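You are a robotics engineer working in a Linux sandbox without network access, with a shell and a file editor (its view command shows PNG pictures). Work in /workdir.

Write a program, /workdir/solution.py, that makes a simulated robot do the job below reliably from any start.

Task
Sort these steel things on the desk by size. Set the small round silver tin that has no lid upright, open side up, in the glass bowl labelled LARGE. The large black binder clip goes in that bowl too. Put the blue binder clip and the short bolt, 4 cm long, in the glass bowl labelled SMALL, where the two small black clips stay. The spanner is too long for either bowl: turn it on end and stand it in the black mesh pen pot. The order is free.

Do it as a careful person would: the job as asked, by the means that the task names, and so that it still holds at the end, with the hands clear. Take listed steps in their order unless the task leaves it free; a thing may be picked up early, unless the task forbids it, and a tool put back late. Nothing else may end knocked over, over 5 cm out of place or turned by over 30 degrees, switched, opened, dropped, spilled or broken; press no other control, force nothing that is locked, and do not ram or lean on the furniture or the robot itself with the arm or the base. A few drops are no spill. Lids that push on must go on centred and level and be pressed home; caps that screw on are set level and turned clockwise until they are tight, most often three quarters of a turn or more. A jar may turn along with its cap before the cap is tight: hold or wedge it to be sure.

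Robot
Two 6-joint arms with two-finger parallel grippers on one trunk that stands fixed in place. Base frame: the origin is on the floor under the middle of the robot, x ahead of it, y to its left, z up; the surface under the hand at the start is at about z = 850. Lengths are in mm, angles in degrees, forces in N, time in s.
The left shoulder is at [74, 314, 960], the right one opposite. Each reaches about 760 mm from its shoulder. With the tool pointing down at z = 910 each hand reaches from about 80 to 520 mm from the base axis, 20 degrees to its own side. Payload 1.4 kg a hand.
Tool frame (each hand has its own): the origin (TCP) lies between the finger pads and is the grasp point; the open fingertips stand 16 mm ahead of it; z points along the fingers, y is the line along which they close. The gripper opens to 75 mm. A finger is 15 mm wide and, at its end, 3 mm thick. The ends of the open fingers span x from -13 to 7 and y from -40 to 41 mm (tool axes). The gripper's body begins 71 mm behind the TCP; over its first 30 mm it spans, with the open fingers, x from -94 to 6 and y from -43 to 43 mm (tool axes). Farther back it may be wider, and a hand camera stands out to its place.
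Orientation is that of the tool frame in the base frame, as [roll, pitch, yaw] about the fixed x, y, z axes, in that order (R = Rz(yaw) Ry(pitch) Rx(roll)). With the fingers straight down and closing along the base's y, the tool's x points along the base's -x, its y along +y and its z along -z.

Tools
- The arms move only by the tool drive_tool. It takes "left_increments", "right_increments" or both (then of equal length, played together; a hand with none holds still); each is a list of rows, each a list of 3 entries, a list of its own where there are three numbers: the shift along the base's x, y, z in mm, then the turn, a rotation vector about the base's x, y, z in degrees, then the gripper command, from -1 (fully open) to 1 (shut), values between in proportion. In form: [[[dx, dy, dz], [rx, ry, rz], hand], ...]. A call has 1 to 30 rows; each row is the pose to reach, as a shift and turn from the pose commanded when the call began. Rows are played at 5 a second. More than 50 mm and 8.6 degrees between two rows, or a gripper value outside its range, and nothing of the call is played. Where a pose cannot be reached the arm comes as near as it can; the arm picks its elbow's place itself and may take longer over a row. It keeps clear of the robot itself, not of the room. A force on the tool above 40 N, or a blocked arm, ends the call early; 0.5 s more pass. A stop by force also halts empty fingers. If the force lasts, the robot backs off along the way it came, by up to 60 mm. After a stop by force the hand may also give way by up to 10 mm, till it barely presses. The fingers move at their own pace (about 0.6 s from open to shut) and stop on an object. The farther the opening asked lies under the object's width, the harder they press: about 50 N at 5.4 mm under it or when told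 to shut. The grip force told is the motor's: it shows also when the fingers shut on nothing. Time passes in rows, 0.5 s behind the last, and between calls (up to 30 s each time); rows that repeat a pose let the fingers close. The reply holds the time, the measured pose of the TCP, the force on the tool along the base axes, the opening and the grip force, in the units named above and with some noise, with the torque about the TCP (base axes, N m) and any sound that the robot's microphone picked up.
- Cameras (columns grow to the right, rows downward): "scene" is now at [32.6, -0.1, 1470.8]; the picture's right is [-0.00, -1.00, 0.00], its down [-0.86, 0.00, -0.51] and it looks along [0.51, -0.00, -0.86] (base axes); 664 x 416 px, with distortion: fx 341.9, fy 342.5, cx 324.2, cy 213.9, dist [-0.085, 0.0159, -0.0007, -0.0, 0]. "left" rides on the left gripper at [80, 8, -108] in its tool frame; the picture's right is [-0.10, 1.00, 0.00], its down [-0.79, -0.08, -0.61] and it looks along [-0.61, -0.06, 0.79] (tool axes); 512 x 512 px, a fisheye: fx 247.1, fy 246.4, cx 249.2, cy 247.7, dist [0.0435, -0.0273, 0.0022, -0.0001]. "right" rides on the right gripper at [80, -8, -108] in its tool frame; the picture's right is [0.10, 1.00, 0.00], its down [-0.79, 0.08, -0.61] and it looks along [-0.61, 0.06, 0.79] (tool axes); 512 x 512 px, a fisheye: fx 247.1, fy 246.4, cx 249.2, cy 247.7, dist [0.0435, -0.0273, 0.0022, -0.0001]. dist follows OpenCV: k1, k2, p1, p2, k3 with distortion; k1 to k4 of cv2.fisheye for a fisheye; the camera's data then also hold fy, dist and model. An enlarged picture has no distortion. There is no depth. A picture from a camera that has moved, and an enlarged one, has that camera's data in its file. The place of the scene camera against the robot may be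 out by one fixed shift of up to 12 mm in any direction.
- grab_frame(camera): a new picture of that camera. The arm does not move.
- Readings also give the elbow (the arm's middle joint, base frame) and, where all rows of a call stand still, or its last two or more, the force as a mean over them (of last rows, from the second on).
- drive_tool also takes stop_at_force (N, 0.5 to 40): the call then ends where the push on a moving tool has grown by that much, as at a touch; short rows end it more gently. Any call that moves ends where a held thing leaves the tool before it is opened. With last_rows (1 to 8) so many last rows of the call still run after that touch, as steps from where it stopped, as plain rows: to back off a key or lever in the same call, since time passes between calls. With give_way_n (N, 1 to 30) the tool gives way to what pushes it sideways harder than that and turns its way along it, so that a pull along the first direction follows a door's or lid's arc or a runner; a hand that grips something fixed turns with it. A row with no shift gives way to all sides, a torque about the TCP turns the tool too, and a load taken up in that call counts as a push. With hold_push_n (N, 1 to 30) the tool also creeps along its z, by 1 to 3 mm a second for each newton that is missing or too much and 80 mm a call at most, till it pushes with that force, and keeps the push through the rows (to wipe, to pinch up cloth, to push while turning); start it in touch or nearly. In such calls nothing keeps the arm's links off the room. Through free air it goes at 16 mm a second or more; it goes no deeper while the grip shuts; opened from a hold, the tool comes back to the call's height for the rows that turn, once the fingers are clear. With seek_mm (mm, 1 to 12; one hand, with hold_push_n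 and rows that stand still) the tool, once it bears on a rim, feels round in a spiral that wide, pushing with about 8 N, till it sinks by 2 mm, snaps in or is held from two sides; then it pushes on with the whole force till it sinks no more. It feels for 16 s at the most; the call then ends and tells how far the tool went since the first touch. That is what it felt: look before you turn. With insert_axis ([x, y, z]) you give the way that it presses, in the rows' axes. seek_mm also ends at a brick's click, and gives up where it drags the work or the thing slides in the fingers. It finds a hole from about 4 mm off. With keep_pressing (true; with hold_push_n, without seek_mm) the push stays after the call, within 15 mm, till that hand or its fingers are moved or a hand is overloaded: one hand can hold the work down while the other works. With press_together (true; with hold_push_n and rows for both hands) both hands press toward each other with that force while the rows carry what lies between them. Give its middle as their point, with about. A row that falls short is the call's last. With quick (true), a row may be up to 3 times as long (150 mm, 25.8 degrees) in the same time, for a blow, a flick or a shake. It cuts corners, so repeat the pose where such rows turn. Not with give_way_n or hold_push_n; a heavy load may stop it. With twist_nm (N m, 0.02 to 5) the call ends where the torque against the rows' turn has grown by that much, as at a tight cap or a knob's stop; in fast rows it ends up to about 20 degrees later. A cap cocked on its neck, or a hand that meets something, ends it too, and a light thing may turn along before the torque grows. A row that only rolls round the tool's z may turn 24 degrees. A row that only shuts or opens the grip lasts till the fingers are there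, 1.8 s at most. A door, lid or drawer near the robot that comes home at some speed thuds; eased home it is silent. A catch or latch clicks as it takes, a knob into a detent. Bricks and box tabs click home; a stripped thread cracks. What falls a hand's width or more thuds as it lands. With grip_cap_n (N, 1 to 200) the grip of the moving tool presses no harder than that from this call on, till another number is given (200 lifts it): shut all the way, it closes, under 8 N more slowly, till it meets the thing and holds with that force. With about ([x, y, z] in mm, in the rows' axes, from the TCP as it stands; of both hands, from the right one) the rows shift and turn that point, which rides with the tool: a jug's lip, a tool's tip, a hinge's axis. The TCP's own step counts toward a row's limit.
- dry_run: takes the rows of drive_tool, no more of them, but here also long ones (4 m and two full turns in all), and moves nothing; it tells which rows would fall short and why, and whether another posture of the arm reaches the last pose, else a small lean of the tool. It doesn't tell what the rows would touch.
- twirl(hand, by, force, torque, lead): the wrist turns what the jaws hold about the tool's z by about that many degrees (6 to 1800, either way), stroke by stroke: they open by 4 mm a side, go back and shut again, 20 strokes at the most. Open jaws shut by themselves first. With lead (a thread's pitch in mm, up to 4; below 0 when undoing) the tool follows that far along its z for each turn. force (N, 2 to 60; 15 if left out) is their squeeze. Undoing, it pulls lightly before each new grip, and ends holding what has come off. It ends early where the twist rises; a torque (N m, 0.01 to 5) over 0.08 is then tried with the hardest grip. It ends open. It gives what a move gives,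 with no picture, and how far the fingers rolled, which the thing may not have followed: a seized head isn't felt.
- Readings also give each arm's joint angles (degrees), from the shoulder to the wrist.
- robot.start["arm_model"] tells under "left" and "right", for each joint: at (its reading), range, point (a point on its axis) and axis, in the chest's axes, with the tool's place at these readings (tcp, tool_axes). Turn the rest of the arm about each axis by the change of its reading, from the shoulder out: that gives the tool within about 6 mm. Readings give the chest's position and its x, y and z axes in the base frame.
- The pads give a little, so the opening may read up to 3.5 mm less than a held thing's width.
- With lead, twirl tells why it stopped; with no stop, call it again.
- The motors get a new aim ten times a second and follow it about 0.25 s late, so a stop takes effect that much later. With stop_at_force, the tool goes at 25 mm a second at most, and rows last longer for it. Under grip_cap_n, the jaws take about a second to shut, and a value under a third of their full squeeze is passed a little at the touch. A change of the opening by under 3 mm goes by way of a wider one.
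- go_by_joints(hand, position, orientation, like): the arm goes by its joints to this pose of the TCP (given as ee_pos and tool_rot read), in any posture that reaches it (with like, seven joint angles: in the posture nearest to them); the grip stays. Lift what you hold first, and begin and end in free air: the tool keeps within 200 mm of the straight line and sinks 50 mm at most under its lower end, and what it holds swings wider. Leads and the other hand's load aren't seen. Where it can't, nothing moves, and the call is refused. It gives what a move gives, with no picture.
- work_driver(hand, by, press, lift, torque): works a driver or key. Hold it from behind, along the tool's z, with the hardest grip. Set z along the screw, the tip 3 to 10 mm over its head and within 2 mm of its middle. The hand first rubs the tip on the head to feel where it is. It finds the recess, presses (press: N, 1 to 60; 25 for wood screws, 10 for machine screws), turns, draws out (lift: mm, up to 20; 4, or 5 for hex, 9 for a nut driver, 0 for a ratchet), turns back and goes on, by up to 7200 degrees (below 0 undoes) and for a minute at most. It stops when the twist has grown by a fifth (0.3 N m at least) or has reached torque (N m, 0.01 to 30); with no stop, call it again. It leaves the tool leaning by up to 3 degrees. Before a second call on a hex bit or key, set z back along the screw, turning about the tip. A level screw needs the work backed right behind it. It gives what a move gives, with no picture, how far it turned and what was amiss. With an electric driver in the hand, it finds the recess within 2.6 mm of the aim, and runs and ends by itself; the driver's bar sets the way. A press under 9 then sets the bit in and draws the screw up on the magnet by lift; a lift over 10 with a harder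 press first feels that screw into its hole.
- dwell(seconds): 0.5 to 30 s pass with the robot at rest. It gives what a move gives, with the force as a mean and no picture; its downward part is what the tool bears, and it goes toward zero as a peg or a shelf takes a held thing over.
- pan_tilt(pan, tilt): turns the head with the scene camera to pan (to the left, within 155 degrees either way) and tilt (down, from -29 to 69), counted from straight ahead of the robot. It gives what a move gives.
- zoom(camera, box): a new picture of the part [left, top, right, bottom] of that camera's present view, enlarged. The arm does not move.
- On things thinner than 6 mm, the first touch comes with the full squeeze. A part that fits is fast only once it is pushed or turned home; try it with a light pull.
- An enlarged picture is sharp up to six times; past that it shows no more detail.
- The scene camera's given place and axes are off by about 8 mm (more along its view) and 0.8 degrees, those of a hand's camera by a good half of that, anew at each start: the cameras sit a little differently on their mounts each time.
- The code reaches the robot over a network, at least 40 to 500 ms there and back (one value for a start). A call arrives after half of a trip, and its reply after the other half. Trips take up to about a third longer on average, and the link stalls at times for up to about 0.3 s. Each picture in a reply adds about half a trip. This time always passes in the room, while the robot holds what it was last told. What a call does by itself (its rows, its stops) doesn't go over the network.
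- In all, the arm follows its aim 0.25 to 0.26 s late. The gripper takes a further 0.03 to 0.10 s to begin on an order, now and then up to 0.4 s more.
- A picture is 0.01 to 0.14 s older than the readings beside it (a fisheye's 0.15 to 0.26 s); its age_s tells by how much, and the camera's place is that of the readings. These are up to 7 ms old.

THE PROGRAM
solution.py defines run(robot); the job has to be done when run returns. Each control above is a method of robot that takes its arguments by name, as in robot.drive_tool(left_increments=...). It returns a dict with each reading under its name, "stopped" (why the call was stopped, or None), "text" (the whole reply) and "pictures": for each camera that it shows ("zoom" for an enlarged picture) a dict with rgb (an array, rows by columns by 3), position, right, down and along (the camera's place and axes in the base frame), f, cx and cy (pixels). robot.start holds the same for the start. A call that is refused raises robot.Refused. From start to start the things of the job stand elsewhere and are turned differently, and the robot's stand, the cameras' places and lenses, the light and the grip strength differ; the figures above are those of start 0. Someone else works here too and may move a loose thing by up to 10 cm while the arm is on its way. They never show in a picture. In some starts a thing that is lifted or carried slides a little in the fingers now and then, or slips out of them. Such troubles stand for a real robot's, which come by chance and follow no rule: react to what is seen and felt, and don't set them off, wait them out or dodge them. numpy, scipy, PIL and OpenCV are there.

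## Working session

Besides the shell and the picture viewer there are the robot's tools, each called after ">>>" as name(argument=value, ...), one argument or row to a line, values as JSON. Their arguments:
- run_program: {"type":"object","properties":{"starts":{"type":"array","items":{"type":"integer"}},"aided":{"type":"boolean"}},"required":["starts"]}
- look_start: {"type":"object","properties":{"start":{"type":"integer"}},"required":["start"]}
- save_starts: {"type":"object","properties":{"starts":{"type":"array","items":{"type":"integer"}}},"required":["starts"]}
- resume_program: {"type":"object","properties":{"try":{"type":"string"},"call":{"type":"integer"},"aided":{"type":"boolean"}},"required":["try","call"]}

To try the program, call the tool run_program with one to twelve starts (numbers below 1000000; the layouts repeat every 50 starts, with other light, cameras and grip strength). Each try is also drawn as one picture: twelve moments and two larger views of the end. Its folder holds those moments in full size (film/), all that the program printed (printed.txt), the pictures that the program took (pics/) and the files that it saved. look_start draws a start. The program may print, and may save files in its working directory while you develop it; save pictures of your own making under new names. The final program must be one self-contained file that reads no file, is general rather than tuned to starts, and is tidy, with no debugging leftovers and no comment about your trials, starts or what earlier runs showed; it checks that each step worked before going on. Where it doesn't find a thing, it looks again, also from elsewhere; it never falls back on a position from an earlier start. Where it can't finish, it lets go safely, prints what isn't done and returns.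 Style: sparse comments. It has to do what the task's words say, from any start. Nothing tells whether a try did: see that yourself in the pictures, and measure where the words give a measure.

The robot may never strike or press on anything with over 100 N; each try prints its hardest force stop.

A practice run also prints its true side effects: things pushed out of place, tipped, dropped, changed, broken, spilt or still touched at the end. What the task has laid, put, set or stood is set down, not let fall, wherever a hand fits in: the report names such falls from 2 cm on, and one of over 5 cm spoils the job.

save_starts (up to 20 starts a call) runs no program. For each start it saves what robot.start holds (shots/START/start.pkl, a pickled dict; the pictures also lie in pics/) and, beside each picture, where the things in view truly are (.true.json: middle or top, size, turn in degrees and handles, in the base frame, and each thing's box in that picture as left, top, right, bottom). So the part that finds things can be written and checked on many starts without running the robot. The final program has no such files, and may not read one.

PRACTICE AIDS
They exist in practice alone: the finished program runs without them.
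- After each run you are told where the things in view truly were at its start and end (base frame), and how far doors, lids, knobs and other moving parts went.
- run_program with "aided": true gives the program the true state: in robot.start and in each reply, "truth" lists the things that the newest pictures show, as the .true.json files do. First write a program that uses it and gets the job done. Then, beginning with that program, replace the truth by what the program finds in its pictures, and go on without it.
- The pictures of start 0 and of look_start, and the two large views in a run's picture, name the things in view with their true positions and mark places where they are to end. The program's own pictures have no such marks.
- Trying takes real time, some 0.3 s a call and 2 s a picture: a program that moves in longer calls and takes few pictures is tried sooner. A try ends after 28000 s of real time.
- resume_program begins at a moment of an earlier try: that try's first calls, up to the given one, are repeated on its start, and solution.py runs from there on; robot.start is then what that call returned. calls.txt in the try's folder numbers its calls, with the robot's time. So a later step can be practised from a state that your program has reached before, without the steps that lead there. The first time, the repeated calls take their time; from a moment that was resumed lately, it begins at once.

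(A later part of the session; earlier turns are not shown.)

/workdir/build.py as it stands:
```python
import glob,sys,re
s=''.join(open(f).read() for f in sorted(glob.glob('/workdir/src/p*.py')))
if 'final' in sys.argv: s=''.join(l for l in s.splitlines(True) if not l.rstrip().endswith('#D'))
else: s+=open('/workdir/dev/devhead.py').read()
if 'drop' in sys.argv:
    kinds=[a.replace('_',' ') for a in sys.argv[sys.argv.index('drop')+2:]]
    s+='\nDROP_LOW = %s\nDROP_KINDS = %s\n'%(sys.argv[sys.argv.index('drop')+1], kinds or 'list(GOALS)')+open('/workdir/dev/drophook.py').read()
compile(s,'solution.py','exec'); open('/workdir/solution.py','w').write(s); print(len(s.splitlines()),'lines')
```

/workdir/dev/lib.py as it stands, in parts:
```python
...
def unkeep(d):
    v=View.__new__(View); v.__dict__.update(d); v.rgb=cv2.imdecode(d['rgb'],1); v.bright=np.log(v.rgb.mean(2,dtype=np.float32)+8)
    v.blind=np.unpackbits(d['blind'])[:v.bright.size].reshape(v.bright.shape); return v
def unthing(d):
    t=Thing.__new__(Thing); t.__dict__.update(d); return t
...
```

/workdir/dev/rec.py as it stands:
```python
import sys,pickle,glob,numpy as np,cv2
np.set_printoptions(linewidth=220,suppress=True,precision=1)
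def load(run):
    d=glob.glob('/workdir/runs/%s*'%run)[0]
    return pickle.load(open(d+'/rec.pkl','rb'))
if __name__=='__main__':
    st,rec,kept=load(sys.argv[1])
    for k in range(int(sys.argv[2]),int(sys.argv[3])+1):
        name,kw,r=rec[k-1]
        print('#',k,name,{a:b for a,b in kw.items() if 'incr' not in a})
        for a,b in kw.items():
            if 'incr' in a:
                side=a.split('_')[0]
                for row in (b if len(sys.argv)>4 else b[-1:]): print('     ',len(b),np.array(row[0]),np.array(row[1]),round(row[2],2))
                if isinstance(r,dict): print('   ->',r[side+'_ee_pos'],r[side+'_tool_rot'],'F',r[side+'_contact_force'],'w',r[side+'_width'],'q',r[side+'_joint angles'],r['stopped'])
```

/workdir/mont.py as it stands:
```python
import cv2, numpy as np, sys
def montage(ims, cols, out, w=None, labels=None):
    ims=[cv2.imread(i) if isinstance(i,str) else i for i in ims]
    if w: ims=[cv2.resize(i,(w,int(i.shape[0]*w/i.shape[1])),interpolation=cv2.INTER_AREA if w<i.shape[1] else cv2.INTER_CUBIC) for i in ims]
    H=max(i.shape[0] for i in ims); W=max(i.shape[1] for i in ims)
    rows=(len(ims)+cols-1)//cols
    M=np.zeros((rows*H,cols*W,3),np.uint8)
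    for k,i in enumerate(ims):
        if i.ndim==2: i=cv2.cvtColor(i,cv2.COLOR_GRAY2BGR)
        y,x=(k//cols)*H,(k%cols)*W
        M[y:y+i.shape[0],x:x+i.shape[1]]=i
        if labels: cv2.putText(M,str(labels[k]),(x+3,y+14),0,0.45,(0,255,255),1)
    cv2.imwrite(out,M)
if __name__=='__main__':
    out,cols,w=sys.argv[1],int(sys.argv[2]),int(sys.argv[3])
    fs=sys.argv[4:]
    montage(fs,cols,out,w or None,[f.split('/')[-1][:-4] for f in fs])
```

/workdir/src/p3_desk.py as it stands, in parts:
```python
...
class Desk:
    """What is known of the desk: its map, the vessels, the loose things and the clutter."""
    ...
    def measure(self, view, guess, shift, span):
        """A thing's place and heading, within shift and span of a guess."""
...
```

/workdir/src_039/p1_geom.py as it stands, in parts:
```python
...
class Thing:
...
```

View /workdir/v/a.png

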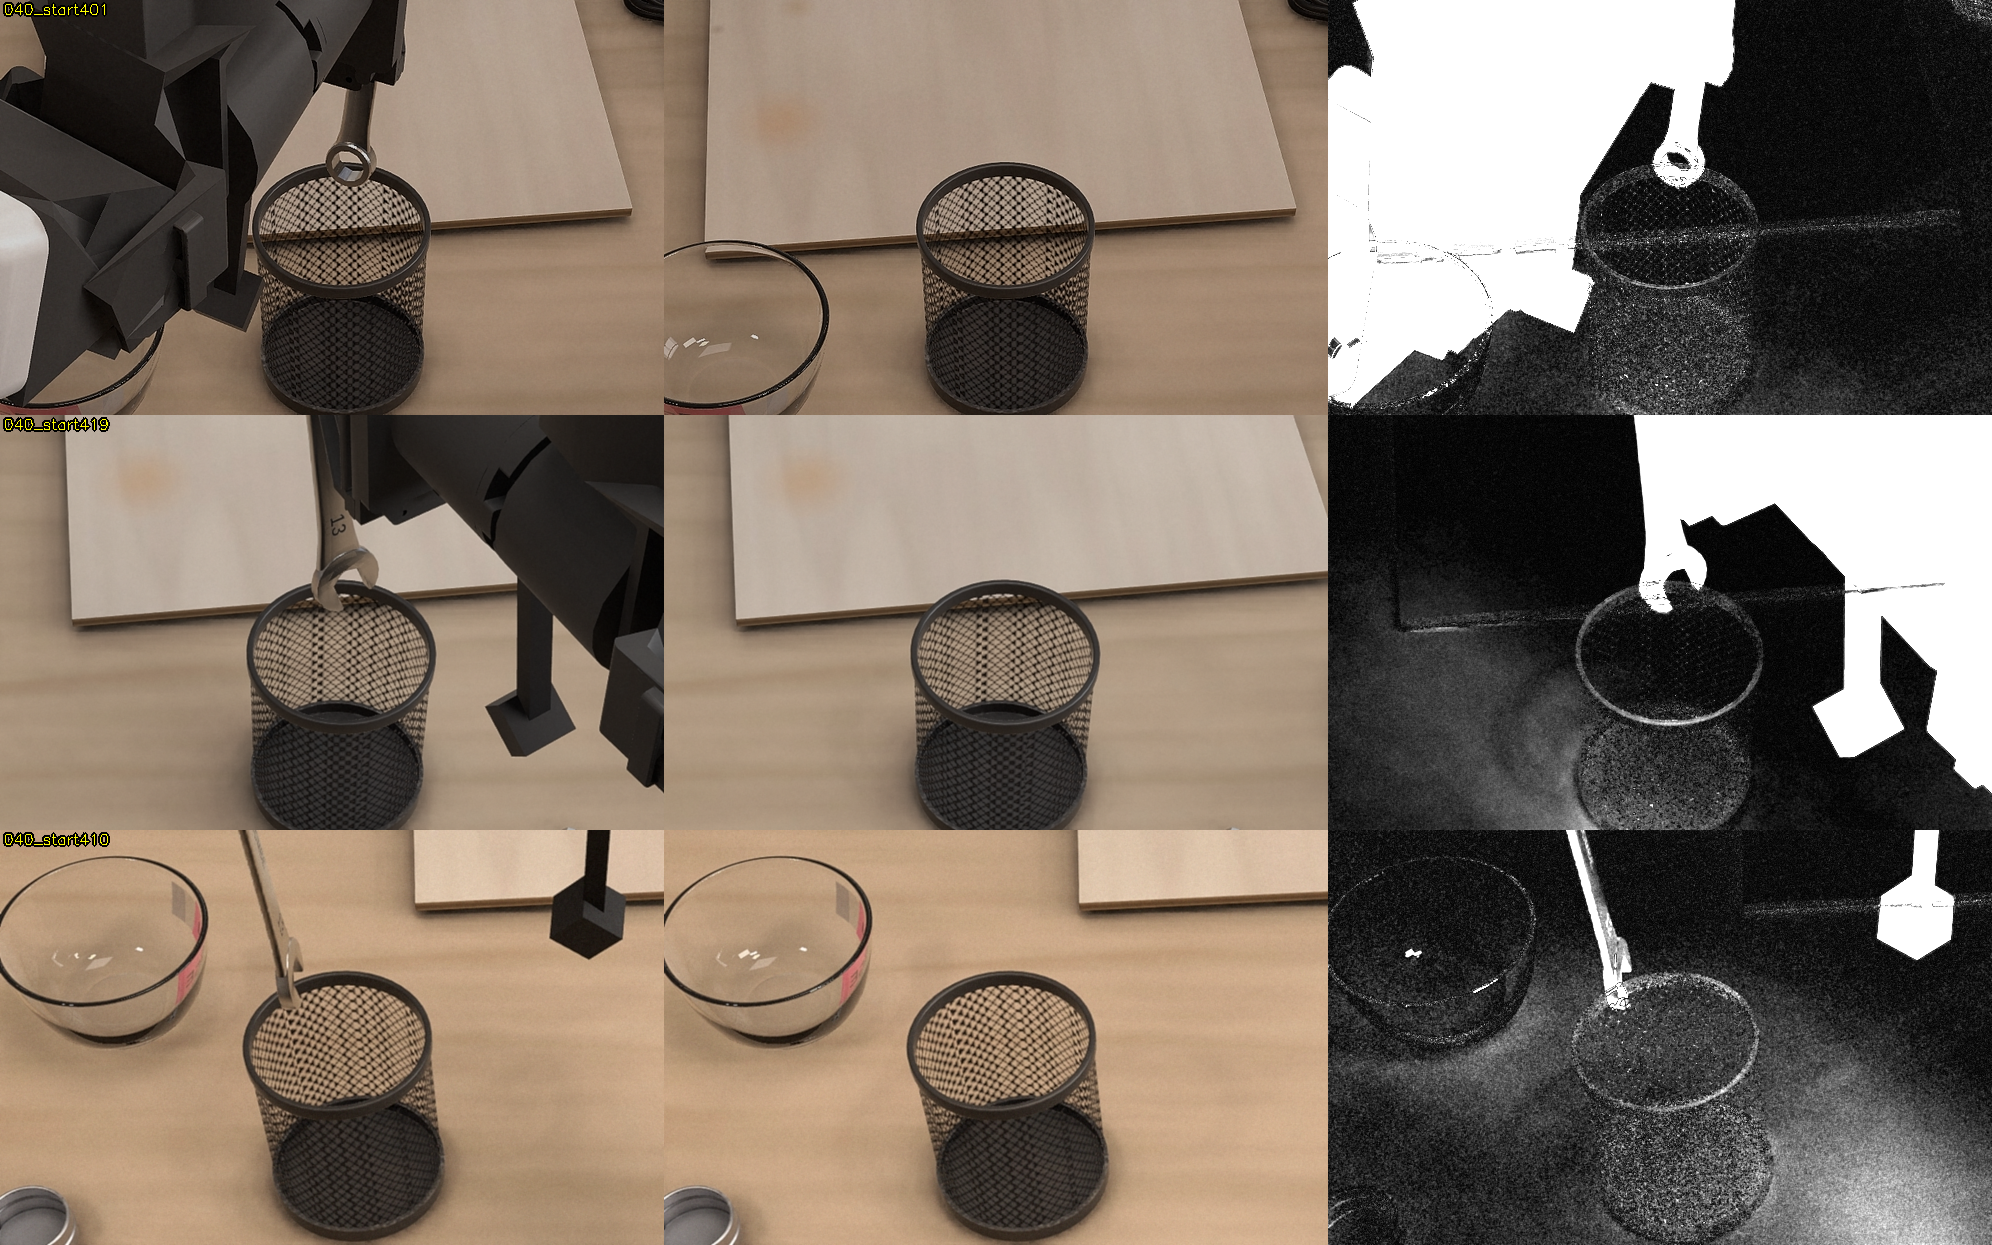

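```bash
cd /workdir; grep -e 'pick spanner' -e ' seen' -e '!!' -e 'search spanner' /tmp/rp_039_start425/dev.txt | tail -14 | cut -c1-150; grep -l "pinned" runs/*/printed.txt; grep -h "pinned" runs/0[123]*/printed.txt | sort | uniq -c; cat > dev/flip.py <<'E'
from lib import *
from rec import load
import lib
for run in sys.argv[1:]:
    st,rec,kept=load(run)
    for tag,n,v,more in kept:
        if tag=='hover' and more[0]['kind']=='spanner':
            view=unkeep(v); t=unthing(more[0]); desk=Desk(None); desk.edge=(0,0)
            a=desk.measure(view,t,16,14); b=desk.measure(view,Thing('spanner',t.at,t.yaw+180),16,14)
            print(run,n,'as found %.2f flipped %.2f'%(a.score,b.score),a.at[:2],b.at[:2])
E
cd dev; python3 flip.py 040_start401 040_start428 040_start433 034_start302 034_start303 034_start304 034_start306 034_start329 034_start336 034_start337 034_start344 034_start345 034_start347 034_start348
```

```text
#0        search spanner [([409.0, -16.0], 0.62, np.float64(0.0))]
#0    seen [0.5 0. ] 1.2 0.67 1.0
#0        search spanner [([409.0, -16.0], 0.62, np.float64(0.0))]
#0    seen [ 1.  -0.5] 1.5 0.59 1.0
#0        search spanner [([409.0, -16.0], 0.62, np.float64(0.0))]
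#0  pick spanner left c0 ypr(-102 8 0) o41 -> c0 ypr(-60 87 0) o45 gap20
#0    seen [-17.  -18.5] -4.7 0.29 0.95
#0  pick spanner left c0 ypr(-107 8 0) o41 -> c0 ypr(-60 87 0) o45 gap20
#0    seen [ -4.5 -18.5] 6.2 0.34 0.93
#0  pick spanner right c0 ypr(79 8 0) o41 -> c0 ypr(60 93 0) o45 gap20
#0    seen [ -5.  -18.5] -1.6 0.5 0.84
#0        search spanner [([379.0, -88.0], 0.65, np.float64(0.0))]
#0  pick spanner right c0 ypr(78 8 0) o41 -> c0 ypr(60 93 0) o45 gap20
#0    seen [0.5 0.5] -0.4 0.64 1.0
runs/034_start302/printed.txt
runs/039_start425/printed.txt
runs/040_start401/printed.txt
runs/040_start428/printed.txt
      2 Looking again: the spanner could not be pinned down.
040_start401 75 as found 0.56 flipped 0.66 [382.  36.] [380.5  32.5]
040_start401 84 as found 0.55 flipped 0.64 [382.   35.5] [380.  31.]
040_start401 127 as found 0.54 flipped 0.64 [382.  39.] [381.   33.5]
040_start401 138 as found 0.50 flipped 0.58 [384.5  43. ] [382.   35.5]
040_start401 148 as found 0.57 flipped 0.68 [382.  36.] [381.  32.]
040_start401 173 as found 0.54 flipped 0.65 [381.5  38. ] [381.  33.]
040_start401 184 as found 0.50 flipped 0.58 [385.   43.5] [381.5  35.5]
040_start401 194 as found 0.58 flipped 0.69 [382.5  35.5] [381.   31.5]
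040_start401 219 as found 0.54 flipped 0.65 [382.   38.5] [381.   33.5]
040_start401 230 as found 0.49 flipped 0.57 [385.5  45. ] [382.  35.]
040_start401 240 as found 0.54 flipped 0.63 [382.5  39.5] [381.   33.5]
040_start401 265 as found 0.54 flipped 0.64 [382.  39.] [381.   33.5]
040_start401 276 as found 0.50 flipped 0.56 [385.  44.] [382.  35.]
040_start401 286 as found 0.57 flipped 0.67 [382.5  36. ] [381.   32.5]
040_start428 74 as found 0.31 flipped 0.33 [388.   88.5] [388.   88.5]
040_start428 83 as found 0.38 flipped 0.35 [389.  70.] [389.  70.]
040_start428 92 as found 0.50 flipped 0.34 [390.   51.5] [390.   61.5]
040_start428 117 as found 0.66 flipped 0.53 [389.5  48. ] [392.5  42.5]
040_start433 73 as found 0.46 flipped 0.44 [473.5   9. ] [473.5  24. ]
040_start433 146 as found 0.69 flipped 0.56 [475.   13.5] [475.   16.5]
034_start302 315 as found 0.47 flipped 0.38 [495.5 -22.5] [496.  -22.5]
034_start302 322 as found 0.68 flipped 0.52 [500.5 -35. ] [501.5 -35.5]
034_start302 329 as found 0.68 flipped 0.56 [500.5 -35. ] [502. -36.]
034_start302 354 as found 0.69 flipped 0.58 [500.5 -35. ] [502. -36.]
034_start303 316 as found 0.64 flipped 0.59 [426.5  47.5] [429.  52.]
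034_start304 319 as found 0.68 flipped 0.55 [504.   22.5] [504.5  25.5]
034_start306 327 as found 0.71 flipped 0.58 [444.  13.] [446.   11.5]
034_start329 309 as found 0.66 flipped 0.52 [455.5  43. ] [455.5  42. ]
034_start336 327 as found 0.70 flipped 0.56 [502.  -44.5] [501.  -41.5]
034_start336 370 as found 0.76 flipped 0.59 [500. -45.] [498.5 -42. ]
034_start337 327 as found 0.69 flipped 0.52 [402.  -41.5] [404.5 -41.5]
034_start344 327 as found 0.71 flipped 0.62 [447.  -59.5] [450.  -64.5]
034_start345 335 as found 0.60 flipped 0.51 [411.5  85.5] [414.5  76.5]
034_start347 336 as found 0.71 flipped 0.57 [481.5  40. ] [481.5  42. ]
034_start348 345 as found 0.65 flipped 0.59 [452.5  30. ] [452.   31.5]
```

```bash
cd /workdir; python3 build.py final; cp solution.py final_041.py; rm -rf src_041; cp -r src src_041; diff final_039.py solution.py; python3 -m pyflakes solution.py 2>&1 | head; awk 'length>120' solution.py; grep -n "note(\|keep(\|#D" solution.py
```

```text
1930 lines
452a453,458
> def difference(now, before, known, slack):
>     """How far each pixel's colour lies outside those that an earlier picture had in a square around it."""
>     now, square = now - np.median((now - before)[known], 0), np.ones((slack, slack))
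>     return np.maximum(now - cv2.dilate(before, square), cv2.erode(before, square) - now).max(2).clip(0)
> 
> 
753,754c759,760
< # what shows that a thing is in its vessel: the fit of the tin, and the area that each other thing changes
< SIGNS = {"tin": 0.38, "large clip": 400, "blue clip": 180, "bolt": 140, "spanner": 400}
---
> # what shows that a thing is in its vessel: the fit of the tin and the spanner, and the area that the others change
> SIGNS = {"tin": 0.38, "large clip": 400, "blue clip": 180, "bolt": 140, "spanner": 0.2}
797,800c803,832
<         both, slack = self.inside & before.inside, np.ones((5, 5))
<         now = self.colours - np.median((self.colours - before.colours)[both], 0)
<         change = np.maximum(now - cv2.dilate(before.colours, slack), cv2.erode(before.colours, slack) - now).max(2)
<         return opened((change > 0.17) & both, 4).sum() * self.cell
---
>         both = self.inside & before.inside
>         return opened((difference(self.colours, before.colours, both, 5) > 0.17) & both, 4).sum() * self.cell
> 
> 
> class Novelty:
>     """What a picture of the pot shows that an earlier one did not, even if the pot has shifted in between."""
> 
>     def __init__(self, view, at, earlier, was, hidden=()):
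>         self.at, self.eye, self.grid, self.height = at, view.eye, Grid.around(at, 160, 1.0), DESK + RIMS["pot"][1]
>         (now, known), change = view.flatten(self.grid, self.height), np.inf
>         for other in (earlier, earlier.moved(np.pad(at - was, (0, 3)))):
>             before, seen = other.flatten(self.grid, self.height)
>             if (known & seen).any():
>                 colours = (blur(np.log(rgb + 20), 1.5) for rgb in (now, before))
>                 change = np.minimum(change, np.where(grow(~seen, 4), np.inf, difference(*colours, known & seen, 3)))
>         self.known = np.isfinite(change) & ~grow(~known | self.cover(hidden), 4)
>         self.change = np.minimum(6 * change, 1)
> 
>     def cover(self, hulls):
>         return self.grid.cover(cast(hull, self.eye, self.height) for hull in hulls)
> 
>     def fits(self, shapes, least):
>         """How clearly each shape stands out, for those of which the least area is in view."""
>         fits = {}
>         for name, hulls in shapes.items():
>             body = self.cover(hulls)
>             body, beside = body & self.known, grow(body, 10) & ~grow(body, 4) & self.known
>             if min(body.sum(), beside.sum()) > least:
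>                 fits[name] = self.change[body].mean() - self.change[beside].mean()
>         return fits
860,874c892,904
<         return self.enlarge(self.vessels["pot"].at + 110 * UP, 0.2).moved(self.error)
< 
<     def compare_pot(self, view):
<         """A raster around the pot, how much each cell differs from when the pot was empty, and where that is known."""
<         grid = Grid.around(cast(self.vessels["pot"].at + 110 * UP, view.eye), 170, 1.0)
<         (now, seen), (before, known) = view.flatten(grid), self.empty_pot.flatten(grid)
<         change = np.log((now + 20) / (before + 20))
<         return grid, blur(np.abs(change - np.median(change[seen & known], 0)).mean(2), 1.5), seen & known
< 
<     def pot_change(self):
<         """The area in and over the pot that looks different from when it was empty."""
<         room, view = Thing("filled pot", self.vessels["pot"].at), self.view_pot()
<         grid, change, known = self.compare_pot(view)
<         within = grid.cover(cast(hull, view.eye) for hull in room.hulls())
<         return opened((change > 0.2) & known & within, 4).sum()
---
>         """An enlarged picture of the pot, and the pot's place in it."""
>         view = self.enlarge(self.vessels["pot"].at + 110 * UP, 0.2).moved(self.error)
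>         pot = fit_rim(view, self.vessels["pot"])
>         return view, (pot if pot.score > 0.42 else self.vessels["pot"]).at
> 
>     def shaft_in_pot(self):
>         """How clearly a shaft shows that leans on the pot's rim with its foot inside."""
>         novelty, shafts = Novelty(*self.view_pot(), *self.empty_pot), {}
>         rests, feet = circle(novelty.at + 96 * UP, 32, 48), circle(novelty.at + 3 * UP, 28, 48)
>         for k, across in itertools.product(range(48), (16, 20, 24, 28, 32)):
>             ends = feet[k - across] + np.outer((85, 165), unit(rests[k] - feet[k - across]))
>             shafts[k, across] = [np.vstack([end + block(*[(-2, 2)] * 3) for end in ends])]
>         return max(novelty.fits(shafts, 20).values(), default=0.0)
877,888c907,913
<         """How far a load that hangs over the pot has turned between the fingers; 0 if that cannot be seen."""
<         view = self.view_pot()
<         grid, change, known = self.compare_pot(view)
<         known &= ~grow(grid.cover(cast(hull, view.eye) for hull in arm_outline), 4)
<         change, fits = np.minimum(change, 0.25) * 4, {0: 0.0}
<         for angle in range(-30, 31, 2):
<             body = grid.cover(cast(carried(hull, *pose), view.eye) for hull in load.swung(angle).hulls)
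<             body, beside = body & known, grow(body, 10) & ~grow(body, 3) & known
<             if min(body.sum(), beside.sum()) > 300:
<                 fits[angle] = change[body].mean() - change[beside].mean()
<         best = max(fits, key=fits.get)
<         return best if fits[best] > 0.4 else 0
---
>         """How far a load over the pot has turned between the fingers; None if it is missing where it should show."""
>         turned = {angle: [carried(hull, *pose) for hull in load.swung(angle).hulls] for angle in range(-70, 71, 2)}
>         fits = Novelty(*self.view_pot(), *self.empty_pot, arm_outline).fits(turned, 220)
>         best = max(fits, key=fits.get, default=0)
>         if fits.get(best, 0.0) > 0.3:
>             return best
>         return None if 0 in fits else 0
1664c1689
<             sign = self.desk.pot_change() if self.desk.filled else 0
---
>             sign = self.desk.shaft_in_pot() if self.desk.filled else 0
1796a1822,1823
>             if swing is None:
>                 break
python3.13: No module named pyflakes
```

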